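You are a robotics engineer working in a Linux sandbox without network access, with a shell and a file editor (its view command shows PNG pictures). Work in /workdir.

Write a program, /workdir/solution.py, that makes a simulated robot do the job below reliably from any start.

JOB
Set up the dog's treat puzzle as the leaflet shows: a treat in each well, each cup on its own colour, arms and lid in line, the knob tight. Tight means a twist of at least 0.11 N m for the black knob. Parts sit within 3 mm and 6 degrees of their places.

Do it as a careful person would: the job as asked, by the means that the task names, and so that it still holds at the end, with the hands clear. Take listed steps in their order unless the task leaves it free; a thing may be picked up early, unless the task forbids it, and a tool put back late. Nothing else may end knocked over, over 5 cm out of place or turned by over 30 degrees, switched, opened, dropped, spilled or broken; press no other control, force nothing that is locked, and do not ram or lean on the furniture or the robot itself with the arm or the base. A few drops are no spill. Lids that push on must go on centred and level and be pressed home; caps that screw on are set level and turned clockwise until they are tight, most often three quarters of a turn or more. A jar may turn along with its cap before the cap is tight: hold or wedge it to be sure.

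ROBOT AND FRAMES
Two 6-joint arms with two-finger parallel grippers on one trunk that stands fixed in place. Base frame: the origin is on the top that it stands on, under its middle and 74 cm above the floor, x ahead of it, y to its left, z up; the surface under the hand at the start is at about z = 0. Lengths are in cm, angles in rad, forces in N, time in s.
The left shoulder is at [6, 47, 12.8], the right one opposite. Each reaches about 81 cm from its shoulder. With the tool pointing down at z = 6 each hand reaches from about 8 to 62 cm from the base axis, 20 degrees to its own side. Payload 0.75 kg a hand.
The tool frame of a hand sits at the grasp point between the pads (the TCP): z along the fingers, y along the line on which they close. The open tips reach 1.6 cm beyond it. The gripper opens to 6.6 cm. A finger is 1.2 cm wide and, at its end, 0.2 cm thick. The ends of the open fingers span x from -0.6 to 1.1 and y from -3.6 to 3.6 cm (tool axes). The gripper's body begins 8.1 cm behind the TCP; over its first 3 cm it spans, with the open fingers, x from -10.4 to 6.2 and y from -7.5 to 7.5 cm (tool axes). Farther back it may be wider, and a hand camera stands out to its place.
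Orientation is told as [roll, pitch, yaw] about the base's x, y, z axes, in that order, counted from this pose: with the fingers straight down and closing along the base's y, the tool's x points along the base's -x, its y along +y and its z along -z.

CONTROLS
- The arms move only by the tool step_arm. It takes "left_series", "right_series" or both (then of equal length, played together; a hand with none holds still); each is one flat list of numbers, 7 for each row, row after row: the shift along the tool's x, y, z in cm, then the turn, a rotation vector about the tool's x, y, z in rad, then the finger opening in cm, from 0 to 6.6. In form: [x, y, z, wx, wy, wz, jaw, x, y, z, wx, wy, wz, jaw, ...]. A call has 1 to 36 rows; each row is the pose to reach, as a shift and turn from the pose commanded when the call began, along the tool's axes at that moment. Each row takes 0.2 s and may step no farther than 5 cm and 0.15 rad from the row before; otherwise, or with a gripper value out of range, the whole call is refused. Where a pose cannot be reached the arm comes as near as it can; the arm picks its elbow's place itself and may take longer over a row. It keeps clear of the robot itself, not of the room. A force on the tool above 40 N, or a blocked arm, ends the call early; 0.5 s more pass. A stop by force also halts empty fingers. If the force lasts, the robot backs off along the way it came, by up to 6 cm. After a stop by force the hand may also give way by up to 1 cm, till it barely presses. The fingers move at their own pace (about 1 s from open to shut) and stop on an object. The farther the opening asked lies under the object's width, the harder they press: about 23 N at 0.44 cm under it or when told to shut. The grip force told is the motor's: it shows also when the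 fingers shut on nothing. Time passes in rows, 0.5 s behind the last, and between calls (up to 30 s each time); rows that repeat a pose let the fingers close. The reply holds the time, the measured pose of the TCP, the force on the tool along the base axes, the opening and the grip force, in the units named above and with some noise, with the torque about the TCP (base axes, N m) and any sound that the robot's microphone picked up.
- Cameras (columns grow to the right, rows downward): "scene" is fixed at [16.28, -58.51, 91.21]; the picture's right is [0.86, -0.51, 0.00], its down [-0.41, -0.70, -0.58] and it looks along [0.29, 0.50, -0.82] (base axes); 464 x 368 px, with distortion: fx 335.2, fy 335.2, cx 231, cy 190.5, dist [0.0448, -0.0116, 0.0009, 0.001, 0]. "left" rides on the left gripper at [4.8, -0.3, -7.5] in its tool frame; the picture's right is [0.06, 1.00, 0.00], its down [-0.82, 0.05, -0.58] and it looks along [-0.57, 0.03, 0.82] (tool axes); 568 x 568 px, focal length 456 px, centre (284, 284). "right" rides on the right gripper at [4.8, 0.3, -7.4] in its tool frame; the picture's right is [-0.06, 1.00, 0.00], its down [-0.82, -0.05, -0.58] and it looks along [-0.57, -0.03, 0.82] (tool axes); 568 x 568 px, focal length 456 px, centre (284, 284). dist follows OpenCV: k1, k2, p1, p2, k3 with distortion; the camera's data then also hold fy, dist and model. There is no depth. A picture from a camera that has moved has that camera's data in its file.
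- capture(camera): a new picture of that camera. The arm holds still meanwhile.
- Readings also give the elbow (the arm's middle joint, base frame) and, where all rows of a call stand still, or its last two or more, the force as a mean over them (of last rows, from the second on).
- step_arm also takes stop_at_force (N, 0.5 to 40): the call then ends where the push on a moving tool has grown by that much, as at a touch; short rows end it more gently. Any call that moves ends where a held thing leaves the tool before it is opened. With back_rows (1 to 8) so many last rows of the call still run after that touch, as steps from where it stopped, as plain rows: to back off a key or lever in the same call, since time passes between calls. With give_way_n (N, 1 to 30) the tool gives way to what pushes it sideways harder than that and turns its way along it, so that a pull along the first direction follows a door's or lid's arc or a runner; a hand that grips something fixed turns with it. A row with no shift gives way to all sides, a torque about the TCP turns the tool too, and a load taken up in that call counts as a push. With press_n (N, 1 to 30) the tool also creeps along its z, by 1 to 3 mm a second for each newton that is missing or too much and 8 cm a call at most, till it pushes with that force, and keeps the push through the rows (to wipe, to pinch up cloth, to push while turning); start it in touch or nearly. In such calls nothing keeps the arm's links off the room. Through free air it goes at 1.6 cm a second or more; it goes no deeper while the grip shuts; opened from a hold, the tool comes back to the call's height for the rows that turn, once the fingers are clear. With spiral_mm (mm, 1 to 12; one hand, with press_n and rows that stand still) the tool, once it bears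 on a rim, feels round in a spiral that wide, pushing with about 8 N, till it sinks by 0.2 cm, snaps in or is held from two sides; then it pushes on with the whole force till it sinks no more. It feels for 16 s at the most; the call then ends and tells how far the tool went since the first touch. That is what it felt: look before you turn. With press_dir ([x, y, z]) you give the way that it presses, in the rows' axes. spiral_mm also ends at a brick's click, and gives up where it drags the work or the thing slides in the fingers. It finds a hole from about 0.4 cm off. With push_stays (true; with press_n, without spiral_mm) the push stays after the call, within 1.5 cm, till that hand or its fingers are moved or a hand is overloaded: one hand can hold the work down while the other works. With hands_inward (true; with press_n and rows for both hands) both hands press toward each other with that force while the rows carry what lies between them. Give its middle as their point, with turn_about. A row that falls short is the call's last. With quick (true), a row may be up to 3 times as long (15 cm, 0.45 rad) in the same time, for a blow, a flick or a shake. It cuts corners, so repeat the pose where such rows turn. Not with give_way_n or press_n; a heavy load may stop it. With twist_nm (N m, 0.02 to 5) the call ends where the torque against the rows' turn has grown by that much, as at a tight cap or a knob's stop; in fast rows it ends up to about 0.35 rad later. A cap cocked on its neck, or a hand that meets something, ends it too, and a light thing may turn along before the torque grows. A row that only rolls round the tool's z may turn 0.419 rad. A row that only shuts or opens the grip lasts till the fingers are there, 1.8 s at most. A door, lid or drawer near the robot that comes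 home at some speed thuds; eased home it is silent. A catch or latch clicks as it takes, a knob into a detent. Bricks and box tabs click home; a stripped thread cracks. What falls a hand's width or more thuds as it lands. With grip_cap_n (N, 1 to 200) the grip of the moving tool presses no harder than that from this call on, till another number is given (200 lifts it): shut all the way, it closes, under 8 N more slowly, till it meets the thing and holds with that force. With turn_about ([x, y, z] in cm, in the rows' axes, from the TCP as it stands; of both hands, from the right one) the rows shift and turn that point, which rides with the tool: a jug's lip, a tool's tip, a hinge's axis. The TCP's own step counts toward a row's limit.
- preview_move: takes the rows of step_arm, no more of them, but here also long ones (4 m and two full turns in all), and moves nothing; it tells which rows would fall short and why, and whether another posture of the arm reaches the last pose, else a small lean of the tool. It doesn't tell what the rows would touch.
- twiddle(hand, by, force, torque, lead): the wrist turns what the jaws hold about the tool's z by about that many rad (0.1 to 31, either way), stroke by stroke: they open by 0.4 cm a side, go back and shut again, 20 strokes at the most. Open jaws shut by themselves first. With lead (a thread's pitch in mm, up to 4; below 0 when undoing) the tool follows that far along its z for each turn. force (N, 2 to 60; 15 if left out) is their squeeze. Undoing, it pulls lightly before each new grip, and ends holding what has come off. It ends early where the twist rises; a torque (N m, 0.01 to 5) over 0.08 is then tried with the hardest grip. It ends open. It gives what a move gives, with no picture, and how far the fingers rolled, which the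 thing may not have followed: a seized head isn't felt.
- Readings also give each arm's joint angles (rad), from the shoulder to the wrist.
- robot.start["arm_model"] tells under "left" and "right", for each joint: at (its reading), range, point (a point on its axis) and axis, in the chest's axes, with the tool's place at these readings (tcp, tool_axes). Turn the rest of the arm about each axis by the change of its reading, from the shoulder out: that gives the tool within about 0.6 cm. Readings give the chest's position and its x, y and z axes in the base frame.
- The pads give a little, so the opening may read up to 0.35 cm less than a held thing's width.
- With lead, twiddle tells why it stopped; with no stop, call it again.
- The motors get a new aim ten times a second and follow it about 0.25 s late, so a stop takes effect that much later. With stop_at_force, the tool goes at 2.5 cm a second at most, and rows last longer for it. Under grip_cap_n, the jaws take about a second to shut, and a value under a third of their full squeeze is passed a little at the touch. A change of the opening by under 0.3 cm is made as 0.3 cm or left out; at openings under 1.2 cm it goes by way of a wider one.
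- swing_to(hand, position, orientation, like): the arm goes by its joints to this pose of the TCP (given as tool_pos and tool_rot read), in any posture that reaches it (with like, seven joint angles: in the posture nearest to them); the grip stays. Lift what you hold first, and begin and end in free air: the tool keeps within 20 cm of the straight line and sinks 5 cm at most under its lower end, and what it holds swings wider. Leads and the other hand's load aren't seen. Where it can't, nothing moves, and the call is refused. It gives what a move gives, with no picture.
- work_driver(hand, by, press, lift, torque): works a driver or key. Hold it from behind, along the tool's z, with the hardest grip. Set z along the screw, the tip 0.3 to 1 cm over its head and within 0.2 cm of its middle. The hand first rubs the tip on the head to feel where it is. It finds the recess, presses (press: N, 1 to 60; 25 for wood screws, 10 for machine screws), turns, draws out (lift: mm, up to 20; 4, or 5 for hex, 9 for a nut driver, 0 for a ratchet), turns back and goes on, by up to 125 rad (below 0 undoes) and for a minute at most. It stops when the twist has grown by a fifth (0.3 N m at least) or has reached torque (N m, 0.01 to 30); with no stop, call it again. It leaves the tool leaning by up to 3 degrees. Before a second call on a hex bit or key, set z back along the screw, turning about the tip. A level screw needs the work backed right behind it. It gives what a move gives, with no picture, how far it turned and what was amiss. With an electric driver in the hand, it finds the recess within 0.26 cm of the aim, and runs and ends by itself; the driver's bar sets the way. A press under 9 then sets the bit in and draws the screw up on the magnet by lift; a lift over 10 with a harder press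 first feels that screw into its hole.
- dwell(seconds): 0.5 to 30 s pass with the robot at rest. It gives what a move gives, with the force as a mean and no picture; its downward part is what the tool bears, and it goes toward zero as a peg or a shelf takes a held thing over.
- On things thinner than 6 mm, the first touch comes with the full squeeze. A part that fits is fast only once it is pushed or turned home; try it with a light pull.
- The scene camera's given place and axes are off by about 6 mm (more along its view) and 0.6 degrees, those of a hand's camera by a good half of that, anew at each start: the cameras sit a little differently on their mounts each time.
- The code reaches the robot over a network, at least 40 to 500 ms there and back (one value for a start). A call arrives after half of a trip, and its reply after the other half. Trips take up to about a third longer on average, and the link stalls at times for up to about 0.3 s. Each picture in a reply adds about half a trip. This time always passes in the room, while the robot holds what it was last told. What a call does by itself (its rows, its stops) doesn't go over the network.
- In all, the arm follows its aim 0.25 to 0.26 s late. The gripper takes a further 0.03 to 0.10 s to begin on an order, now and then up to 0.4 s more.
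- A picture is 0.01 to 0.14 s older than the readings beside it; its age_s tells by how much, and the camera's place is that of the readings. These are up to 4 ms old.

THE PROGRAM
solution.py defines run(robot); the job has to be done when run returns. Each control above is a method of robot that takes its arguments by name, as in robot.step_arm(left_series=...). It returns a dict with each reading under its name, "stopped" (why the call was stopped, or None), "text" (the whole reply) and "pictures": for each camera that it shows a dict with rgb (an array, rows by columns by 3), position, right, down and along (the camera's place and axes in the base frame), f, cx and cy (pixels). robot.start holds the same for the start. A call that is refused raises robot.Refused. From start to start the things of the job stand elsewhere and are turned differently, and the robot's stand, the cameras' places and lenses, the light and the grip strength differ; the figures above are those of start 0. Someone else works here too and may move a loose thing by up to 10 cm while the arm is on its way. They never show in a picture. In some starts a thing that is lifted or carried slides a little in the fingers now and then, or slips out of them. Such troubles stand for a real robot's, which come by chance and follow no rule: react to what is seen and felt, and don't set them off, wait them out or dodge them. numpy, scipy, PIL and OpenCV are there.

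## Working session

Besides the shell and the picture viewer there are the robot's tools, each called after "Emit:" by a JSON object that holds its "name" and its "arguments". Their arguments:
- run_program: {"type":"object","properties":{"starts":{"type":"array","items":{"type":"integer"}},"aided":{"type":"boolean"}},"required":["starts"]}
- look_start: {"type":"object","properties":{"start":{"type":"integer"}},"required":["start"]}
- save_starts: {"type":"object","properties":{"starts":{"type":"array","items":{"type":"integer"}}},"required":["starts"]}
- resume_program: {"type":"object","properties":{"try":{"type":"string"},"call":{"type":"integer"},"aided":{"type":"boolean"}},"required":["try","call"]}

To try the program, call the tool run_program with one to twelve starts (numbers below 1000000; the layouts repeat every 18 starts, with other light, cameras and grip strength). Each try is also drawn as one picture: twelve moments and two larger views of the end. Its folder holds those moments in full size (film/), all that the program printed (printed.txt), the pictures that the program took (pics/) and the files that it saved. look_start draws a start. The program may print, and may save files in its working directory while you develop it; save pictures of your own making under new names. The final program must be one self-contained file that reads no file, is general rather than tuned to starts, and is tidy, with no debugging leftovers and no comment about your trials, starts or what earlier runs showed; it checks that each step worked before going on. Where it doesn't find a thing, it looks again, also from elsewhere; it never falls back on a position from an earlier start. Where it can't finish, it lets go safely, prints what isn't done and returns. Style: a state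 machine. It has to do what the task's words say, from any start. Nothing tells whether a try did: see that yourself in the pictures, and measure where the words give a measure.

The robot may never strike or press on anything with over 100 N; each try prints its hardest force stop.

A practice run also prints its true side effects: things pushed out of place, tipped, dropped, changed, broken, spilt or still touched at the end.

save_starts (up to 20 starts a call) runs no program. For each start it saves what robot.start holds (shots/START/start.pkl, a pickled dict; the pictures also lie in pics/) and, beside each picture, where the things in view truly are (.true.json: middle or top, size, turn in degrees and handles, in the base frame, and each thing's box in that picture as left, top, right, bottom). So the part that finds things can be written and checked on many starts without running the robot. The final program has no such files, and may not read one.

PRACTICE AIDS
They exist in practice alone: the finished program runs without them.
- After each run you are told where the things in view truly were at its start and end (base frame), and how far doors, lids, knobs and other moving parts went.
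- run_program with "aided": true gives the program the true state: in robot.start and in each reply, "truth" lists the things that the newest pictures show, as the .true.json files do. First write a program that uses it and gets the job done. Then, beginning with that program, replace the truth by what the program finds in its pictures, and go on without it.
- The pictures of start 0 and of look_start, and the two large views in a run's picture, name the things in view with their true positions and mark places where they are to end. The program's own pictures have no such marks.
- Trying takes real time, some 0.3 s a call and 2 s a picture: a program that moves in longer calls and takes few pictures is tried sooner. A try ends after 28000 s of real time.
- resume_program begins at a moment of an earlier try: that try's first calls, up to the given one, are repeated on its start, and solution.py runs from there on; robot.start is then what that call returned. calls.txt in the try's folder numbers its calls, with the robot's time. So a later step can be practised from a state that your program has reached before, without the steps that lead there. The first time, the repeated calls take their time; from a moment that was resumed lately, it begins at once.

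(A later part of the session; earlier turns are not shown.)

```bash
cd /workdir && cat src/f_scene.py
```

```text
# ---------------------------------------------------------------- the scene

@dataclass(eq=False)
class Part:
    name: str
    pose: tuple         # in the base frame while loose, in the tool's while held, in the board's once placed
    shape: Shape


class Scene:
    """What is known of the table and of the things on it."""

    CELLS = np.stack(np.meshgrid(np.arange(8.0, 86.0), np.arange(-75.0, 76.0), [0.0], indexing="ij"), -1)[:, :, 0]
    ROBOT = np.vstack([circle(radius, z, x, y, 24) for x, y, radius, top in
                       ((0, 0, 5, 40), (4, 47, 7, 14), (4, -47, 7, 14)) for z in range(2, top, 3)])

    def __init__(self, calibration):
        self.calibration = calibration
        self.loose, self.placed = [], {}
        self.bare, self.tray = np.zeros((2, *self.CELLS.shape[:2]), bool)
        self.walls = self.ROBOT

    @property
    def board(self):
        return self.calibration.board

    def on_board(self, but=None):
        return [(POST, self.board)] + [(part.shape, compose(self.board, part.pose))
                                       for part in self.placed.values() if part is not but]

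    def lying(self, but=None):
        return [(part.shape, part.pose) for part in self.loose if part is not but]

    def obstacles(self, but=None):
        things = [(BOARD, self.board)] + self.on_board(but) + self.lying(but)
        return np.vstack([self.walls] + [apply(pose, shape.top) for shape, pose in things])

    @staticmethod
    def hidden(view, things, margin=3):
        mask = view.hidden.copy()
        for shape, pose in things:
            body = apply(pose, shape.hull)
            if ((body - view.camera[0]) @ view.camera[1][:, 2]).max() > 1.0:
                view.cover(body, margin, mask)
        return mask

    def seat(self, step):
        x, y, z = step.seat
        if step.carrier in self.placed:
            carrier = self.placed[step.carrier].pose
            x, y = carrier[0][:2] + rz(wrap(heading(carrier[1]), np.pi))[:2, :2] @ [x, y]
        return compose(self.board, upright(x, y, z))

    def turns(self):
        """How the arms and the lid on the post are turned against the board, from the lowest up."""
        return {step: wrap(heading(part.pose[1]), np.pi) for step, part in self.placed.items() if not part.shape.is_round}

    def turn_layer(self, layer, yaw):
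        """Notes the turn of an arm or the lid on the post; treats ride along."""
        turn = np.zeros(3), rz(wrap(yaw - heading(self.placed[layer].pose[1]), np.pi))
        for step, part in self.placed.items():
            if layer in (step, step.carrier):
                part.pose = compose(turn, part.pose)

    def clutter(self, view, shape, z, but=None):
        """Mask of what may hide a part that stands at a height, or be taken for it."""
        things = [(other, pose) for other, pose in self.on_board(but) if pose[0][2] + other.height > z + 0.5]
        mask = self.hidden(view, things, 2)
        if shape.colour in SPOTS:
            view.cover(apply(self.board, circle(SPOT_RADIUS, BOARD_TOP, *SPOTS[shape.colour])), 2, mask)
        return mask

    def sight(self, view, name):
        """Fits of the loose parts of a kind that a picture shows on the table or in the tray."""
        hidden = self.hidden(view, [(BOARD, self.board)] + self.on_board(), 1)
        shape = SHAPES[name]
        for fit in find_parts(view, name, TRAY_TOP * (name == "treat"), hidden):
            table = share_around(view, "table", shape, fit.pose, hidden)
            if name == "treat":
                if share_around(view, "orange", shape, fit.pose, hidden) < 0.4:
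                    yield fit
            elif table > 0.45:
                yield fit

    def sight_strays(self, view, name):
        """Fits of the loose parts of a kind, however they may have fallen on the table or on something flat."""
        layers = [(shape, pose) for shape, pose in self.on_board() if not shape.is_round]
        supports = [(BOARD, self.board)] + layers[-1:] + [
            (part.shape, upright(*part.pose[0][:2], 0.0, heading(part.pose[1])))
            for part in self.loose if part.name != name and not SHAPES[part.name].is_round]

        def ground(point):
            return max([0.2] + [pose[0][2] + shape.height for shape, pose in supports
                                if part_gap(point[None] + 20 * UP, shape, pose) < 0.0])

        for z in {0.2} | {pose[0][2] + shape.height for shape, pose in supports}:
            hidden = self.clutter(view, SHAPES[name], z)
            for fit in find_parts(view, name, z, hidden, has_fallen=True):
                is_known = any(norm(there[0] - fit.pose[0]) < 2.2 for _, there in self.on_board())
                is_near = norm(fit.pose[0] - view.camera[0]) < 50
                if is_near and ground(fit.pose[0]) == z and standout(view, fit, hidden) > 0.6 and not is_known:
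                    yield fit
        if SHAPES[name].colour in SPOTS:
            yield from self.sight_perched(view, SHAPES[name])

    def sight_perched(self, view, cup):
        """Fits of a cup that has come down on its own colour, from which only the shading sets it off."""
        plain, (x, y) = replace(cup, colour=None), SPOTS[cup.colour]
        hidden = self.clutter(view, plain, RING_TOP)
        for dx, dy in product(np.linspace(-3.5, 3.5, 11), repeat=2):
            guess = compose(self.board, upright(x + dx, y + dy, RING_TOP))
            if share_of(view, cup.colour, apply(guess, cup.top * [0.8, 0.8, 1.0]), hidden) > 0.9:
                fit = fit_resting(view, plain, guess, 0.5, hidden, may_lean=True)
                is_filled = share_within(view, cup.colour, cup, fit.pose, hidden) > 0.92
                if is_filled and fit.seen > 0.65 and fit.match > 0.8 and fit.pose[0][2] > BOARD_TOP - 0.1:
                    yield fit

    def sightings(self, view, names, strays=False):
        """The loose parts in a picture, each with how well it is seen."""
        return [(fit.match * fit.seen / norm(fit.pose[0] - view.camera[0]), Part(name, fit.pose, fit.shape))
                for name in names for fit in (self.sight_strays if strays else self.sight)(view, name)]

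    def adopt(self, sightings):
        """Of several sightings of one part the best counts; False if there is none."""
        found = []
        for _, part in sorted(sightings, key=lambda sighting: -sighting[0]):
            same = [other for other in found if other.name == part.name
                    and (part.name != "treat" or norm(other.pose[0] - part.pose[0]) < 2.2)]
            if not same and -2.0 < part.pose[0][0] < 76.0 and norm(self.walls - part.pose[0], axis=1).min() > 2.0:
                found.append(part)
        names = {part.name for part in found}
        self.loose = [part for part in self.loose if part.name not in names] + found
        return bool(found)

    def distance_to(self, points):
        gaps = self.CELLS[:, :, None, :2] - np.asarray(points)[:, :2]
        return norm(gaps, axis=-1).min(-1, initial=99.0)

    def map_table(self, views):
        """Notes where the table is bare, where the tray is, and what stands in the way."""
        treats = np.array([part.pose[0] for part in self.loose if part.name == "treat"]).reshape(-1, 3)
        is_among_others = (norm(treats[:, None] - treats, axis=-1) < 8.0).sum(1) > 2
        self.tray = self.tray | (self.distance_to(treats[is_among_others]) < 6.5)
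        shown, bare, pale = np.zeros((3, *self.bare.shape))
        for view in views:
            uv, near = view.project(self.CELLS), norm(self.CELLS - view.camera[0], axis=-1) < 75
            seen = near & view.shows(uv, self.hidden(view, [(BOARD, self.board)] + self.on_board() + self.lying()))
            shown += seen
            bare += seen * (sample(view.masks["table"], uv) > 0.5)
            pale += seen * (sample(view.masks["pale"] + view.masks["wood"], uv) > 0.5)
        self.bare = (bare > 0.5 * shown) & ~self.tray
        plain = ndimage.binary_opening(self.bare, np.ones((3, 3)))
        is_beyond_edge = (np.cumsum(plain, axis=1) == 0) | (np.cumsum(plain[:, ::-1], axis=1)[:, ::-1] == 0)
        shown[is_beyond_edge & (np.abs(self.CELLS[..., 1]) > 50)] = 0
        covered = (bare < 0.3 * shown) & ~self.tray
        covered &= ndimage.uniform_filter(1.0 * (covered & (pale > 0)), 5) > 0.3
        self.raise_walls(ndimage.binary_opening(ndimage.binary_closing(covered, np.ones((5, 5))), np.ones((4, 4))), shown == 0)

    def raise_walls(self, blocked, unseen):
        """What hides the table rises from its near side: leaning back if it is broad, else upright like the tin."""
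        depth = np.zeros(blocked.shape)
        for i in range(1, len(depth)):
            depth[i] = np.where(blocked[i], depth[i - 1] + 1, depth[i - 1] * unseen[i])
        taken = depth > 0
        is_broad = ndimage.binary_dilation(ndimage.binary_opening(taken, np.ones((1, 20))), np.ones((11, 1)))
        cells, height = self.CELLS[taken], np.clip(2.0 + 3.0 * depth, 14.0 * ~is_broad, 32.0)[taken]
        shell = ~ndimage.binary_erosion(taken)[taken]
        columns = [cells[shell & (height > z)] + z * UP for z in range(1, 32, 3)]
        self.walls = np.vstack([self.ROBOT, (cells + height[:, None] * UP)[height < 32]] + columns)

    def room(self, but):
        """For each cell, how far the bare table reaches round it."""
        free = self.bare.copy()
        for shape, pose in [(BOARD, self.board)] + self.lying(but):
            free &= self.distance_to(apply(pose, shape.top)) > 1.2
        return ndimage.distance_transform_edt(np.pad(free, 1))[1:-1, 1:-1]


# ---------------------------------------------------------------- planning

TILTS = (0.0, 0.12, 0.24, 0.36, 0.48, 0.6, -0.15, -0.3)
RIGHTING_TILTS = (-0.3, -0.45, -0.6)                # a tipped part is taken at one of these,
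RIGHTED_TILT = 0.87                                 # and set down at this
TRAVEL_HEIGHT = 18.0
LOAD_HEIGHTS = (5.0, 8.0, 11.0, 14.5)               # of a carried part's underside


@dataclass
class Stance:
    """How a hand holds a part, and at which heading; the cost is infinite where it can't."""
    hand: Hand
    tilt: float
    along: float
    yaw: float = 0.0
    cost: float = np.inf


def grips(hands, shape):
    return [Stance(hand, tilt, along) for hand in hands for tilt in TILTS + RIGHTING_TILTS[1:] * shape.is_tipped
            for along in (0.0, 4.5, -4.5) if abs(along) < shape.half_length]


def jaw_for(shape):
    return min(2 * shape.half_width + 1.3, FULL_OPENING)


def best_stance(grip, shape, pose, lift, obstacles, ruled_out):
    """The best heading at which a grip holds a part at a pose and can lift it clear."""
    hand, best = grip.hand, replace(grip, cost=np.inf)
    azimuth = hand.arm.azimuth(pose[0])
    yaws = azimuth + np.arange(24) * np.pi / 12 if shape.is_round else heading(pose[1]) + np.array([0.0, np.pi])
    obstacles = obstacles[norm((obstacles - pose[0])[:, :2], axis=1) < 26]
    for yaw in sorted(yaws, key=lambda yaw: abs(wrap(yaw - azimuth))):
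        cost = 0.25 * abs(wrap(yaw - azimuth))
        if cost > best.cost:
            break
        tool = grip_pose(shape, pose, yaw, grip.tilt, grip.along)
        margin = min(hand.margin(tool), hand.margin(raised(tool, lift)))
        if margin < 0.025 or hand.arm.crowds_foot(tool) or any(
                name == hand.name and norm(tool[0] - other[0]) < 2 and norm(rlog(tool[1].T @ other[1])) < 0.1
                for name, other in ruled_out):
            continue
        gap = gripper_gap(obstacles, tool, jaw_for(shape))
        cost += 6 * max(0.0, 0.2 - margin) + 0.5 * max(0.0, 2.2 - gap) ** 2
        if shape.is_tipped:
            is_backward = not shape.is_round and np.cos(yaw - heading(pose[1])) < 0.0
            cost += 3.0 + abs(grip.tilt) if grip.tilt not in RIGHTING_TILTS else 6.0 * is_backward + grip.tilt + 0.6
        if gap > 0.3 and cost < best.cost:
            best = replace(grip, yaw=yaw, cost=cost)
    return best


def best_move(picks, puts):
    """The cheapest pair of stances with the same grip: its cost and the first of the two."""
    return min(((pick.cost + put.cost + 2.5 * abs(pick.tilt) + 0.25 * abs(pick.along), pick)
                for pick, put in zip(picks, puts)), key=lambda move: move[0])


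def stroke_of(grip, shape, pose, obstacles):
    """The headings from which and to which a grip can turn a part clockwise on the spot."""
    hand, azimuth = grip.hand, grip.hand.arm.azimuth(pose[0])
    obstacles = obstacles[norm((obstacles - pose[0])[:, :2], axis=1) < 26]

    def is_free(yaw):
        tool = grip_pose(shape, pose, yaw, grip.tilt, 0.0)
        return (min(hand.margin(tool), hand.margin(raised(tool, 3.0))) > 0.04 and not hand.arm.crowds_foot(tool)
                and gripper_gap(obstacles, tool, FULL_OPENING) > 1.0)

    return [max(takewhile(is_free, azimuth + way * np.arange(0.0, 3.0, 0.1)), key=lambda yaw: way * yaw, default=azimuth)
            for way in (1, -1)]


def clearance(hand, tool, obstacles):
    """Least distance from obstacles to a hand at a pose and to what it carries."""
    free, load = gripper_gap(obstacles, tool, hand.opening), hand.load
    return min(free, part_gap(obstacles, load.shape, compose(tool, load.pose))) if load else free


def route(hand, goal, obstacles):
    """A path to a pose that passes over the puzzle and, drawn in if need be, round tall things.

    A load is carried no higher than it has to be.
    """
    arm, start = hand.arm, hand.tool
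    if norm((goal[0] - start[0])[:2]) < 2.0 and norm(rlog(goal[1].T @ start[1])) < 0.15:
        return arm.path([start, goal])
    heights = np.subtract(LOAD_HEIGHTS, start[1][2] @ hand.load.pose[0]) if hand.load else [TRAVEL_HEIGHT]

    def ends_at(height):
        return [raised(pose, max(0.0, height - pose[0][2])) for pose in (start, goal)]

    wanted, best = min(2.2, *(clearance(hand, pose, obstacles) for pose in ends_at(heights[-1]))) - 0.2, None
    for height, radius in product(heights, (90, 48, 40, 30)):
        ends = ends_at(height)
        inner = [arm.from_polar(np.minimum(arm.to_polar(pose), [9, radius, 99, 9, 9, 9, 9])) for pose in ends]
        way = [ends[0], *inner, ends[1]]
        least = min(clearance(hand, pose, obstacles) for pose in ends[:1] + arm.path(way))
        if best is None or least > best[0] + 0.1 or least > wanted:
            best = least, way
        if least > wanted:
            break
    return arm.path([start, *best[1], goal])


def viewpoint(hand, point, distance, turn=0.0, tilt=0.0):
    """A pose from which the hand's camera has a point above its fingers."""
    axes = attitude(hand.arm.azimuth(point) + turn, tilt)
    position = point - axes @ (hand.mount[0] + distance * np.array([-0.34, 0.0, 0.94]))
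    return hand.arm.within_reach((position, axes), 1.5)
```

```bash
cd /workdir && cat src/a_head.py src/b_parts.py
```

```text
"""Sets up the dog's treat puzzle with two soft arms and their hand cameras.

Lengths are in cm, angles in rad. A pose is a pair (position, rotation matrix); the
origin of a part is the middle of its underside. The arms' readings are some degrees
off, so each hand is calibrated on its own fingers and on the puzzle board, and every
grasp and placement is aimed from a fresh close picture.
"""
from dataclasses import dataclass, field, replace
from itertools import chain, product, takewhile

import cv2
import numpy as np
from numpy.linalg import norm
from scipy import ndimage
from scipy.spatial.transform import Rotation

# ---------------------------------------------------------------- geometry

UP = np.array([0.0, 0.0, 1.0])
DOWN = np.diag([-1.0, 1.0, -1.0])


def rz(a):
    c, s = np.cos(a), np.sin(a)
    return np.array([[c, -s, 0.0], [s, c, 0.0], [0.0, 0.0, 1.0]])


def ry(a):
    c, s = np.cos(a), np.sin(a)
    return np.array([[c, 0.0, s], [0.0, 1.0, 0.0], [-s, 0.0, c]])


def rexp(w):
    return cv2.Rodrigues(np.array(w, float))[0]


def rlog(R):
    return Rotation.from_matrix(R).as_rotvec()


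def wrap(a, period=2 * np.pi):
    return (a + period / 2) % period - period / 2


def heading(R):
    """Turn about the vertical of a part, or of a tool that points downward."""
    return np.arctan2(-R[0, 1], R[1, 1])


def lean(R):
    return np.arccos(min(1.0, abs(R[2, 2])))


def attitude(yaw, tilt=0.0):
    """Tool axes with level jaws and the fingers tilted towards the heading yaw."""
    return rz(yaw) @ ry(-tilt) @ DOWN


def compose(a, b):
    return a[0] + a[1] @ b[0], a[1] @ b[1]


def invert(a):
    return -a[1].T @ a[0], a[1].T


def apply(pose, points):
    return pose[0] + np.asarray(points) @ pose[1].T


def raised(pose, dz):
    return pose[0] + dz * UP, pose[1]


def backed(tool, distance):
    """The tool's pose, drawn back along its fingers."""
    return tool[0] - distance * tool[1][:, 2], tool[1]


def upright(x, y, z, yaw=0.0):
    return np.array([x, y, z], float), rz(yaw)


def circle(radius, z=0.0, x=0.0, y=0.0, n=48):
    t = np.arange(n) * 2 * np.pi / n
    return np.c_[x + radius * np.cos(t), y + radius * np.sin(t), np.full(n, z)]


def slab(half_x, half_y, corner, levels):
    """Hull points of a rounded box; levels are pairs (height, inset)."""
    return np.vstack([circle(corner - inset, z, sx * (half_x - corner), sy * (half_y - corner), n=24)
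                      for z, inset in levels for sx in (-1, 1) for sy in (-1, 1)])


def turned(levels):
    """Hull points of a round thing; levels are pairs (height, radius)."""
    return np.vstack([circle(radius, z) for z, radius in levels])


# ---------------------------------------------------------------- the things

@dataclass
class Shape:
    colour: str
    half_length: float
    half_width: float
    height: float
    hull: np.ndarray
    outline: np.ndarray = None                      # what shows as its colour, if not the hull
    holes: list = field(default_factory=list)       # (x, radius) of rims in the top face
    spots: list = field(default_factory=list)       # (x, y, colour) of discs on the top face
    ends: list = field(default_factory=list)        # (pose, is open) of a hollow part's ends, z outward
    mouth: tuple = ()                               # radii that lie on the rim of its mouth and within it
    bite: float = 1.0                               # fingertips this far below the top
    pad: float = 0.25                               # held this far along the tool's x
    squeeze: float = 15.0                           # N
    roughness: float = 0.0                          # how far flutes stray from the hull
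    is_tipped: bool = False

    def __post_init__(self):
        self.is_round = self.half_length == self.half_width
        if self.is_round:
            self.top = np.vstack([circle(self.half_width * k, self.height, n=n) for k, n in ((1, 16), (0.5, 6))])
        else:
            self.top = np.array([(x, y, self.height) for x in np.linspace(-1, 1, 21) * self.half_length
                                 for y in np.linspace(-1, 1, 7) * self.half_width])


BOARD_TOP = 2.3
POST_TOP = 10.3
KNOB_LOOSE, KNOB_HOME = 9.85, 9.1                   # its underside before and after it is screwed down
RING_TOP = 3.0
TRAY_TOP = 0.4
SPOT_RADIUS = 2.9
SPOTS = {"red": (-11.5, -6.2), "yellow": (11.5, -6.2), "blue": (11.5, 6.2), "green": (-11.5, 6.2)}
ARM_WELL = 4.8
ARM_WELL_DEPTH = 1.8
BORE = (0.0, 0.65)
CUP_WALL = 0.3


def arm_shape(colour):
    hull = slab(7.27, 2.365, 1.05, [(0.0, 0.0), (2.3, 0.0)])
    return Shape(colour, 7.25, 2.4, 2.3, hull, holes=[BORE, (-ARM_WELL, 1.58), (ARM_WELL, 1.58)], bite=1.9, squeeze=20.0)


def open_below(height):
    return [((np.zeros(3), DOWN), True), (upright(0.0, 0.0, height), False)]


def cup_shape(colour):
    return Shape(colour, 2.3, 2.3, 3.8, turned([(0.0, 2.3), (3.5, 2.3), (3.8, 2.15)]),
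                 ends=open_below(3.8), mouth=(2.07, 1.61), bite=2.0, squeeze=10.0)


def moved(shape, pose, **changes):
    ends = [(compose(pose, end), is_open) for end, is_open in shape.ends]
    return replace(shape, hull=apply(pose, shape.hull), ends=ends, is_tipped=True, **changes)


def on_its_side(shape):
    """A round part that lies with its top towards x."""
    radius, length = shape.half_width, shape.height
    return moved(shape, (np.array([-length / 2, 0.0, radius]), ry(np.pi / 2)),
                 half_length=length / 2, height=2 * radius, bite=radius + 0.8, pad=0.25 + 0.22 * length)


def on_its_head(shape):
    holes = [(0.0, shape.half_width - CUP_WALL)] if shape.colour in SPOTS else []
    return moved(shape, (shape.height * UP, DOWN), holes=holes, bite=shape.height / 2 + 0.8)


BOARD = Shape("wood", 15.5, 10.0, BOARD_TOP, slab(15.5, 10.0, 2.5, [(0.0, 0.0), (2.15, 0.0), (BOARD_TOP, 0.15)]),
              spots=[(x, y, colour) for colour, (x, y) in SPOTS.items()])
POST = Shape("wood", 0.6, 0.6, POST_TOP, turned([(BOARD_TOP, 0.6), (POST_TOP, 0.6)]))
SUNK_TREAT = Shape(None, 1.2, 1.2, 1.5, circle(1.17, 1.5))
SHAPES = {
    "spacer": Shape("pale", 1.8, 1.8, 0.9, turned([(0.0, 1.72), (0.08, 1.8), (0.82, 1.8), (0.9, 1.72)]),
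                    outline=circle(1.775, 0.9), bite=0.72),
    "orange arm": arm_shape("orange"),
    "teal arm": arm_shape("teal"),
    "lid": Shape("purple", 7.25, 2.4, 1.2, slab(7.24, 2.335, 1.1, [(0.0, 0.0), (1.1, 0.0), (1.2, 0.09)]),
                 holes=[BORE], squeeze=20.0),
    "knob": Shape("dark", 1.7, 1.7, 2.8, turned([(0.0, 1.1), (1.5, 1.65), (2.57, 1.65), (2.8, 1.42)]),
                  ends=open_below(2.8), mouth=(0.85, 0.3), bite=1.6, pad=0.0, roughness=0.08),
    "treat": Shape("brown", 1.2, 1.2, 1.6, turned([(0.0, 1.12), (0.1, 1.18), (1.5, 1.18), (1.6, 1.08)]),
                   bite=0.7, squeeze=5.0),
    **{colour + " cup": cup_shape(colour) for colour in SPOTS},
}
TIPPED = {name: [on_its_side(shape)] + [on_its_head(shape)] * (name != "treat")
          for name, shape in SHAPES.items() if shape.height > shape.half_length}


@dataclass(eq=False)
class Step:
    """One line of the leaflet: a kind of part and its seat, in the board's frame."""
    name: str
    where: str
    seat: tuple
    entry: float                # from this height down its underside is guided
    rim: float = 0.0            # the fingertips stay above this
    carrier: "Step" = None      # the arm whose well is the seat


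def leaflet():
    steps, z = [], BOARD_TOP
    for name in ("spacer", "orange arm", "teal arm", "lid", "knob"):
        layer = Step(name, "on the post", (0.0, 0.0, KNOB_LOOSE if name == "knob" else z), POST_TOP)
        z += SHAPES[name].height
        steps.append(layer)
        steps += [Step("treat", "in the " + name, (x, 0.0, z - ARM_WELL_DEPTH), z, z, layer)
                  for x, _ in SHAPES[name].holes[1:]]
    steps += [Step("treat", f"in the {colour} well", (x, y, BOARD_TOP), RING_TOP, RING_TOP)
              for colour, (x, y) in SPOTS.items()]
    steps += [Step(colour + " cup", "on its colour", (x, y, BOARD_TOP), BOARD_TOP + SHAPES["treat"].height)
              for colour, (x, y) in SPOTS.items()]
    return steps


FULL_OPENING = 6.6
TIP = np.array([0.3, 0.0, 1.6])                     # between the fingertips, in the tool frame
LOW_CORNERS = np.array([[0.9, 0.0, 1.6], [6.5, 0.0, -6.5]])     # of fingers and camera, when they tilt ahead


def finger_edge(opening, side):
    """The corners that outline a finger in its hand's camera, in the tool frame."""
    corners = np.array([[1.74, 1.56, -2.4], [0.815, 0.166, 1.6], [0.815, 0.0, 1.6],
                        [-0.172, 0.0, 1.6], [-1.586, 0.387, -2.4]])
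    return (corners + [0.0, opening / 2, 0.0]) * [1.0, side, 1.0]


def tip_level(tool):
    return apply(tool, TIP)[2] - 0.55 * abs(tool[1][2, 0])


def grip_pose(shape, pose, yaw, tilt, along):
    """The tool's pose when it holds a part, some way along it from its middle."""
    axes, (x, y, _) = attitude(yaw, tilt), along * rz(yaw)[:, 0] @ pose[1]
    middle = apply(pose, [x, y, shape.height - shape.bite / 2]) + 0.45 * abs(np.sin(tilt)) * UP
    return middle - axes @ [shape.pad, 0.0, TIP[2] - shape.bite / 2 / np.cos(tilt)], axes


def gripper_gap(points, tool, opening):
    """Least distance from points to the fingers, the gripper's body and its camera."""
    x, y, z = apply(invert(tool), points[points[:, 2] > tip_level(tool) - 0.05]).T
    y, back = np.abs(y), TIP[2] - z
    fingers = [-back, back - 10, opening / 2 - y, y - opening / 2 - 0.2 - 0.37 * back,
               x - 0.9 - 0.25 * back, -0.3 - 0.36 * back - x]
    body = [z + 8.1, -24 - z, y - 7.5, x - 6.2, -10.4 - x]
    camera = [z + 6.5, -14 - z, y - 2.5, x - 7.5, 3.0 - x]
    return min(np.max(sides, axis=0).min(initial=20.0) for sides in (fingers, body, camera))


def part_gap(points, shape, pose):
    """Least distance from points to a carried part."""
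    x, y, z = apply(invert(pose), points).T
    return np.max([np.abs(x) - shape.half_length, np.abs(y) - shape.half_width, -z], axis=0).min(initial=20.0)
```

```bash
cd /workdir && cat src/e_hand.py; cat dev/hooks.py
```

```text
class Setback(Exception):
    """Something went wrong that another try may mend."""


class Hand:
    """An arm with its gripper and camera, moved by calibrated poses."""

    STICKY = np.array([2.0, 2.0, 2.0, 1.8, 1.8, 5.0]) / 1000    # smaller joint steps are left out
    LEAN = 0.02
    SLIPS = [(0.0, -0.25, 0.0), (0.0, -0.6, 0.0), (0.0, 0.35, 0.0), (0.6, 0.0, 0.0), (-0.6, 0.0, 0.0)]    # x, z, pitch
    SWINGS = list(product([0.0], (0.0, -0.4), (0.15, -0.15, 0.35, -0.35)))

    def __init__(self, robot, index, name, calibration):
        self.robot, self.index, self.name, self.calibration = robot, index, name, calibration
        self.arm = Arm(robot.start, name)
        self.friction = Friction(self.arm)
        self.note(robot.start)
        self.mount = compose(invert(self.reading), self.camera_of(robot.start["pictures"][name]))
        self.mount_shift = np.zeros(3)
        self.gains = np.ones(3)
        self.jaw, self.load = FULL_OPENING, None
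        self.forget_command()

    # what the readings mean

    @staticmethod
    def camera_of(picture):
        u, _, v = np.linalg.svd(np.c_[picture["right"], picture["down"], picture["along"]])
        return np.array(picture["position"], float), u @ v

    def note(self, reply):
        axes = Rotation.from_euler("xyz", reply[self.name + "_tool_rot"]).as_matrix() @ DOWN
        self.reading = np.array(reply[self.name + "_tool_pos"], float), axes
        self.opening = reply[self.name + "_opening"]
        self.twist = -axes[:, 2] @ reply[self.name + "_moment"] / max(abs(axes[2, 2]), 0.5)

    @property
    def joints(self):
        return self.arm.inverse(self.reading)

    @property
    def tool(self):
        return self.tool_at(self.joints)

    def offsets(self, q, errors):
        return errors[:6] + np.r_[0.0, errors[6:8] * self.arm.loads(q), 0.0, 0.0, 0.0]

    def tool_at(self, q, state=None):
        errors = self.calibration.of(self.index, state)
        position, axes = self.arm.forward(q + self.offsets(q, errors))
        return position + errors[8:11], axes

    def joints_for(self, pose):
        errors = self.calibration.of(self.index)
        q = self.arm.inverse((pose[0] - errors[8:11], pose[1]))
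        return q - self.offsets(q, errors)

    def poses(self, reading, state=None):
        """The poses of tool and camera that belong to a reading."""
        errors = self.calibration.of(self.index, state)
        tool = self.tool_at(self.arm.inverse(reading), state)
        mount = self.mount[0] + self.mount_shift + errors[11:14], rexp(errors[14:17]) @ self.mount[1]
        return tool, compose(tool, mount)

    def margin(self, pose):
        return self.arm.margin(self.joints_for(pose))

    # the camera

    def snap(self):
        return dict(self.robot.capture(camera=self.name)["pictures"][self.name], reading=self.reading)

    def view(self, picture):
        view = View(picture, self.gains, picture["reading"], *self.poses(picture["reading"]))
        view.hide_fingers(self.opening)
        return view

    def look(self):
        """A new view, in which the load is measured and then counts as hidden."""
        view = self.view(self.snap())
        if self.load:
            self.measure_load(view)
            view.cover(apply(compose(view.tool, self.load.pose), self.load.shape.hull), 4, view.hidden)
        return view

    def fits_round(self, shape):
        return -0.55 < self.opening - 2 * shape.half_width < 0.3

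    def measure_load(self, view):
        """Finds how the load sits, also if it has slid or swung in the fingers."""
        shape, pose = self.load.shape, compose(view.tool, self.load.pose)
        if not self.fits_round(shape):
            raise Setback(f"the {self.load.name} has slipped out")
        pads = apply(view.tool, [shape.pad, 0.0, TIP[2] - shape.bite / 2])
        model = replace(shape, colour=None, outline=None) if shape.is_round else shape
        turns = [0.003, 0.003, 0.003] if shape.is_round else [0.01, 0.05, 0.02]

        def attempt(shifts, x=0.0, z=0.0, pitch=0.0):
            turn = rexp(pitch * pose[1][:, 1])
            guess = pads + turn @ (pose[0] - pads) + pose[1] @ [x, 0.0, z], turn @ pose[1]
            return fit_shape(view, model, guess, shifts + turns, 14, pose[1], pads)

        best = attempt([0.3, 0.07, 0.08])
        score = best.match - 0.2 * (norm(best.twist[:3]) > 0.15)
        for x, z, pitch in self.SLIPS + self.SWINGS * (not shape.is_round):
            if score > 0.8:
                break
            fit = attempt([0.1, 0.07, 0.25], x, z, pitch)
            if fit.match > score + 0.1:
                best, score = fit, fit.match
        if best.match > 0.55:
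            self.load.pose = compose(invert(view.tool), best.pose)
        return best

    def learn_camera(self, pictures):
        """Takes white balance and the camera's true place from pictures of the table with open fingers."""
        self.gains = table_gains(pictures)
        shifts = [fit_mount(View(picture, self.gains, None, None, self.mount), self.opening) for picture in pictures]
        shifts = [shift for shift in shifts if shift is not None]
        if shifts:
            self.mount_shift = np.median(shifts, axis=0)
        return bool(shifts)

    # moving

    def forget_command(self):
        self.friction.reset()
        self.command = self.arm.forward(self.joints + self.friction.lag(self.joints, 0.0))

    def row(self, pose):
        shift, turn = compose(invert(self.command), pose)
        return [float(value) for value in (*shift, *rlog(turn), self.jaw)]

    def send(self, commands, **options):
        rows = [np.array(self.row(pose)) for pose in commands]
        parts = 1 + int(max(norm(rows[0][:3]) / 4.5, norm(rows[0][3:6]) / 0.14))
        rows[:0] = [rows[0] * ([k / parts] * 6 + [1.0]) for k in range(1, parts)]
        reply = self.robot.step_arm(**{self.name + "_series": np.concatenate(rows).tolist()}, **options)
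        self.note(reply)
        self.command = commands[-1]
        if reply["stopped"] or "out of reach" in reply["text"]:
            self.forget_command()
        if reply["stopped"]:
            raise Setback(f"the {self.name} hand was stopped: {reply['stopped']}")

    def follow(self, targets, touching=False):
        """Plays joint targets, leading each joint that has to move by its friction."""
        start, way, commands = self.joints, np.zeros(6), []
        last, aim = start.copy(), self.arm.inverse(self.command)
        for q in targets:
            moves = np.abs(q - last) > np.where(way * (q - last) > 0, 0.0, self.STICKY)
            way[moves], last[moves] = np.sign(q - last)[moves], q[moves]
            aim = np.where(way != 0, last + self.friction.lag(q, way), aim)
            commands.append(self.arm.forward(aim))
        self.send(commands)
        if not touching:
            self.friction.learn(start, self.joints, aim, way)
            if np.abs(self.friction.state[:6]).max() > 0.05:
                self.forget_command()

    def travel(self, path, touching=False):
        for i in range(0, len(path), 24):
            self.follow([self.joints_for(pose) for pose in path[i:i + 24]], touching)

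    def roll(self, angle):
        """Turns the last joint alone."""
        calls = int(np.ceil(abs(angle) / 3.0))
        for _ in range(calls):
            turns = np.linspace(0.0, angle / calls, 2 + int(abs(angle) / calls / 0.3))[1:]
            self.follow(self.joints + np.outer(turns, np.eye(6)[5]), touching=True)

    def slide(self, pose, step=1.5):
        self.travel(self.arm.path([self.tool, pose], step))

    def miss(self, pose, point):
        return apply(pose, point) - apply(self.tool, point)

    def nudge(self, pose, point, height=0.0, touching=False):
        """A short move that brings a point of the tool to where it is at a pose.

        The big joints move in jerks, so they stay where the wrist can make up for them.
        """
        start, q, goal = self.joints, self.joints_for(pose), apply(pose, point)

        def error(joints):
            tool = self.tool_at(joints)
            return np.r_[(goal - apply(tool, point))[:2], wrap(heading(pose[1]) - heading(tool[1]))]

        for stay in ([0, 1, 2], [1, 2], [0], []):
            end = q.copy()
            end[stay] = start[stay]
            slope = np.column_stack([(error(end) - error(end + 1e-4 * e)) / 1e-4 for e in np.eye(6)[3:]])
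            end[3:] += np.linalg.solve(slope.T @ slope + 1e-3 * np.eye(3), slope.T @ error(end))
            tool = self.tool_at(end)
            if norm(rlog(pose[1].T @ tool[1])) < self.LEAN and (1 not in stay or abs(goal - apply(tool, point))[2] < height):
                break
        step = end - start
        rows = min(24, 1 + int(max(norm(pose[0] - self.tool[0]) / 0.5, np.abs(step).max() / 0.06)))
        run_up = end - np.sign(step) * (np.abs(step) > self.STICKY) * [0.0, 0.0, 0.0, 0.012, 0.012, 0.0]
        small = 1 in stay and np.abs(step).max() < 0.01
        self.follow([run_up, run_up, end] if small else np.linspace(start, end, rows + 1)[1:], touching)

    def settle(self, pose, point, tolerance, height):
        """Nudges until a point of the tool is where it would be at the pose."""
        misses = []
        for _ in range(8):
            miss, turn = self.miss(pose, point), norm(rlog(pose[1].T @ self.tool[1]))
            if norm(miss[:2]) < tolerance and abs(miss[2]) < height and turn < 1.5 * self.LEAN:
                return
            misses.append(norm(miss))
            if len(misses) > 2 and min(misses[-2:]) > 0.8:
                break
            self.nudge(pose, point, height)
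        miss = self.miss(pose, point)
        if norm(miss[:2]) > tolerance + 0.12 or abs(miss[2]) > height + 0.2:
            raise Setback(f"the {self.name} hand doesn't come to rest where it should")

    def feel_for_hole(self):
        """Presses the load down lightly and moves it in a small spiral until it sinks."""
        down = [float(value) for value in -self.command[1][2]]
        series = {self.name + "_series": self.row(self.command) * 3}
        self.note(self.robot.step_arm(**series, press_n=4, spiral_mm=3, press_dir=down))
        self.forget_command()

    def shut(self, squeeze):
        self.jaw = 0.0
        self.send([self.command] * 2, grip_cap_n=squeeze)

    def open(self, opening):
        self.jaw = opening
        for _ in range(4):
            self.send([self.command] * 2)
            if self.opening > opening - 0.35:
                return
        raise Setback(f"the {self.name} fingers don't open")

    def let_go(self):
        if self.jaw == 0.0:
            self.open(min(self.opening + 1.5, FULL_OPENING))
        self.load = None

    def pause(self):
        self.send([self.command] * 3)

    def feel_twist(self):
        """The torque about the vertical that works against a clockwise turn."""
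        self.pause()
        return self.twist

    def can_reach(self, pose):
        """Asks the robot, which also keeps clear of its own body."""
        row = self.row(self.arm.forward(self.joints_for(pose)))
        return "every row is in reach" in self.robot.preview_move(**{self.name + "_series": row})




# ======== development hooks ========
import pickle as _pk, time as _tm, traceback as _tb
np.set_printoptions(precision=2, suppress=True, linewidth=200)
_L = []; _V = []; _T = {}; _N = [0]; _S = []
def _log(*a):
    _L.append('%4d ' % _N[0] + ' '.join(str(x) for x in a))
class _Rob:
    def __init__(s, r): s.r = r; s.start = r.start; s.Refused = r.Refused
    def __getattr__(s, n):
        f = getattr(s.r, n)
        def g(**k):
            out = f(**k); _N[0] += 1
            if n == 'capture': out['pictures'][k['camera']]['call'] = _N[0]
            if out.get('truth'): _T['last'] = out['truth']
            if n not in ('capture', 'preview_move'):
                _T['time'] = out.get('time')
                t = out['text']; odd = [l for l in t.split('\n') if not l.startswith(('left joints', 'right joints')) and not l.startswith(('time', 'left_', 'right_', 'chest', 'truth')) and l.strip()]
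                if odd: _log('   TEXT', n, ' / '.join(odd)[:400])
            elif n == 'preview_move' and 'every row is in reach' not in out: _log('   PREVIEW', out['text'][:300])
            return out
        return g
_ALL = {**SHAPES, 'board': BOARD, 'sunk': SUNK_TREAT, **{n + '/' + str(i): s for n, l in TIPPED.items() for i, s in enumerate(l)}}
def _sname(shape): return next((n for n, s in _ALL.items() if s.hull is shape.hull), None)
def _flat(o, memo):
    if id(o) in memo: return ('ref', id(o))
    if isinstance(o, (list, tuple)): return ('seq', type(o).__name__, [_flat(x, memo) for x in o])
    if isinstance(o, dict): return ('dict', [(_flat(k, memo), _flat(v, memo)) for k, v in o.items() if not (isinstance(k, str) and k == 'rgb')])
    if isinstance(o, _Rob): return ('robot',)
    if isinstance(o, Shape): return ('val', _sname(o))
    if hasattr(o, '__self__'): return ('meth', _flat(o.__self__, memo), o.__name__)
    if type(o).__name__ in ('Job', 'Hand', 'Arm', 'Calibration', 'Scene', 'Part', 'Step', 'Stance', 'Friction'):
        memo[id(o)] = o; return ('obj', id(o), type(o).__name__, _flat(o.__dict__, memo))
    if isinstance(o, np.ndarray):
        if o.size > 3000: return ('val', _big.setdefault(o.tobytes(), o.copy()))
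        return ('val', o.copy())
    return ('val', o)
_big = {}
def _unflat(f, robot, memo):
    _SH = {**SHAPES, **{n + '/' + str(i): s for n, l in TIPPED.items() for i, s in enumerate(l)}}
    k = f[0]
    if k == 'ref': return memo[f[1]]
    if k == 'seq': return {'list': list, 'tuple': tuple}[f[1]](_unflat(x, robot, memo) for x in f[2])
    if k == 'dict': return {_unflat(a, robot, memo): _unflat(b, robot, memo) for a, b in f[1]}
    if k == 'robot': return robot
    if k == 'meth': return getattr(_unflat(f[1], robot, memo), f[2])
    if k == 'obj':
        o = memo[f[1]] = object.__new__(globals()[f[2]]); o.__dict__.update(_unflat(f[3], robot, memo))
        if f[2] == 'Part': o.shape = _SH[o.__dict__.get('shape') or o.name]
        return o
    return f[1].copy() if isinstance(f[1], np.ndarray) else f[1]
def _wrap(cls, name, after=None, before=None):
    if not hasattr(cls, name): return
    f = getattr(cls, name)
    def g(s, *a, **k):
        b = before(s, *a, **k) if before else None
        out = f(s, *a, **k)
        if after: after(s, out, b, *a, **k)
        return out
    g.__name__ = name; setattr(cls, name, g)
_J = []
class _Stop(BaseException): pass
def _state(name):
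    def before(j):
        if name in _STOP and _S: raise _Stop
        if not _J: _J.append(j)
        if not _OFF: _S.append((_N[0], name, _flat(j, {})))
        st = j.stance
        _log(name.upper(), '%s %s' % (j.step.name, j.step.where) if name in ('locate', 'square') else '', ('%s yaw %.2f tilt %.2f along %.1f cost %.2f spot %s' % (st.hand.name, st.yaw, st.tilt, st.along, st.cost, j.spot and j.spot[0])) if name in ('approach', 'lower', 'grip_knob') else '')
    _wrap(Job, name, before=before)
_OFF = False
for _n in _STATES: _state(_n)
def _ff(f): return 'None' if f is None else 'seen %.2f match %.2f tw %s %s' % (f.seen, f.match, f.twist[:3], np.degrees(f.twist[3:]).round(1))
_F = []
_fs = fit_shape
def fit_shape(view, shape, *a, **k):
    f = _fs(view, shape, *a, **k); _F[:] = [f]
    if hasattr(view, 'rec'): view.rec['fits'].append((_sname(shape), f.pose, f.match, f.seen, view.camera))
    return f
def _view(h, v, b, pic):
    v.rec = dict(call=pic.get('call'), hand=h.name, pic={k: x for k, x in pic.items() if k != 'rgb'}, gains=h.gains, reading=v.reading, tool=v.tool, camera=v.camera, opening=h.opening, fits=[], truth=_T.get('last')); _V.append(v.rec)
_wrap(Hand, 'view', _view)
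_wrap(Hand, 'learn_camera', lambda h, o, b, p: _log('  camera', h.name, o, h.gains, h.mount_shift))
_wrap(Hand, 'settle', lambda h, o, b, pose, point, *a, **k: _log('  settle n=%d' % (_N[0] - b), apply(pose, point) - apply(h.tool, point), 'bias', (h.friction.state[:6] * 1000).round(0)), lambda h, *a, **k: _N[0])
_wrap(Hand, 'nudge', lambda h, o, b, pose, point, *a, **k: _log('    nudge', 'z %.2f' % apply(pose, point)[2], 'miss', apply(pose, point) - apply(h.tool, point), 'ang %.1f' % np.degrees(norm(rlog(pose[1].T @ h.tool[1]))), 'T' * bool(k.get('touching'))))
for _n in ('shut', 'open'): _wrap(Hand, _n, lambda h, o, b, *a, **k: _log('  jaw', a, h.opening, 'calls', _N[0] - b, 'tips %.2f' % tip_level(h.tool)), lambda *a: _N[0])
_wrap(Job, 'see_board', lambda j, o, b, *a, **k: _log('  board', a[0].name, 'OK' if o else 'FAIL', _ff(_F[0] if _F else None), 'slack %.3f' % _F[0].slack(10.) if _F else '', 'strain %.0f' % getattr(j.calibration, 'strain', -1), j.calibration.state[-3:-1], '%.1f' % np.degrees(j.calibration.state[-1])), lambda j, *a, **k: _F.clear())
_wrap(Hand, 'measure_load', lambda h, o, b, *a, **k: _log('  load', 'seen %.2f match %.2f' % (o.seen, o.match), 'd', h.load.pose[0] - b[0], np.degrees(rlog(h.load.pose[1] @ b[1].T)).round(1), 'at', h.load.pose[0], 'open', h.opening), lambda h, *a, **k: h.load.pose)
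_wrap(Job, 'inspect', lambda j, o, b, step, *a, **k: _log('  inspect', step.name, 'seen %.2f match %.2f' % (o.seen, o.match), 'off', compose(invert(j.scene.seat(step)), o.pose)[0], 'yaw %.1f +-%.1f' % (np.degrees(wrap(heading(o.pose[1]) - heading(j.scene.board[1]), np.pi)), np.degrees(max(o.information[5, 5], 1) ** -.5))))
_wrap(Scene, 'adopt', lambda s, o, b, sg: sg and len(sg) < 12 and _log('  adopt', [(_sname(p.shape), p.pose[0].round(1).tolist(), 'yaw %.0f lean %.0f' % (np.degrees(heading(p.pose[1])), np.degrees(lean(p.pose[1])))) for _, p in sg]))
_wrap(Job, 'refit', lambda j, o, b, *a: _log('  refit', _sname(o.shape), _ff(o)))
_wrap(Job, 'take_stock', lambda j, o, b: _log('  stock', [(p.name, p.pose[0].round(1).tolist()) for p in j.scene.loose], len(j.scene.walls)))
_wrap(Job, 'swing_round', lambda j, o, b, yaw: _log('    swing', '%.2f' % yaw, 'twist %.2f' % j.hand.twist, j.hand.tool[0]))
_wrap(Hand, 'feel_twist', lambda h, o, b: _log('    felt %.2f' % o))
_print = print
def print(*a): _log('PRINT', *a); _print('[%d]' % _N[0], *a)
def _defaults(r):
    ri = Rig.__init__; Rig.__init__ = lambda s, r: None
    try: return Job(r).__dict__
    finally: Rig.__init__ = ri
def run(robot):
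    r = _Rob(robot); t0 = _tm.time()
    try:
        if _RESUME:
            best = None
            for _run, _call in _RESUME:
                D = _pk.load(open('/workdir/runs/%s/log.pkl' % _run, 'rb'))
                for n, name, f in [s for s in D['S'] if s[0] == _call][-1 if not _AT else 0:]:
                    if _AT and name != _AT: continue
                    j = _unflat(f, r, {}); d = sum(norm(h.reading[0] - robot.start[h.name + '_tool_pos']) for h in j.hands)
                    if best is None or d < best[0]: best = d, j, n, name, _run
            d, j, n, name, _run = best; _print('resumed', _run, n, name, 'd %.2f' % d)
            for k, v in _defaults(r).items(): j.__dict__.setdefault(k, v)
            _N[0] = n; _sv = Job.survey; Job.survey = lambda s: (setattr(Job, 'survey', _sv), getattr(s, name))[1]
            _x = '/workdir/dev/extra.py'
            if _EXTRA: exec(_EXTRA, globals())
            j.run()
        else:
            if _EXTRA: exec(_EXTRA, globals())
            Job(r).run()
    except _Stop: _print('stop')
    except Exception: _log(_tb.format_exc()); _print(_tb.format_exc()[-1500:])
    finally:
        open('log.txt', 'w').write('\n'.join(_L) + '\n'); _pk.dump(dict(V=_V, S=_S), open('log.pkl', 'wb'))
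        _print('calls', _N[0], 'robot time', _T.get('time'), 'real %.0f' % (_tm.time() - t0))
_wrap(Job, 'is_on_thread', lambda j, o, b: _log('  thread', o, _ff(_F[0]), 'knob', compose(invert(_F[0].pose), compose(j.hand.tool, j.part.pose))[0], 'reading %.2f' % j.underside()))
_wrap(Hand, 'feel_for_hole', lambda h, o, b: _log('  spiral'))
```

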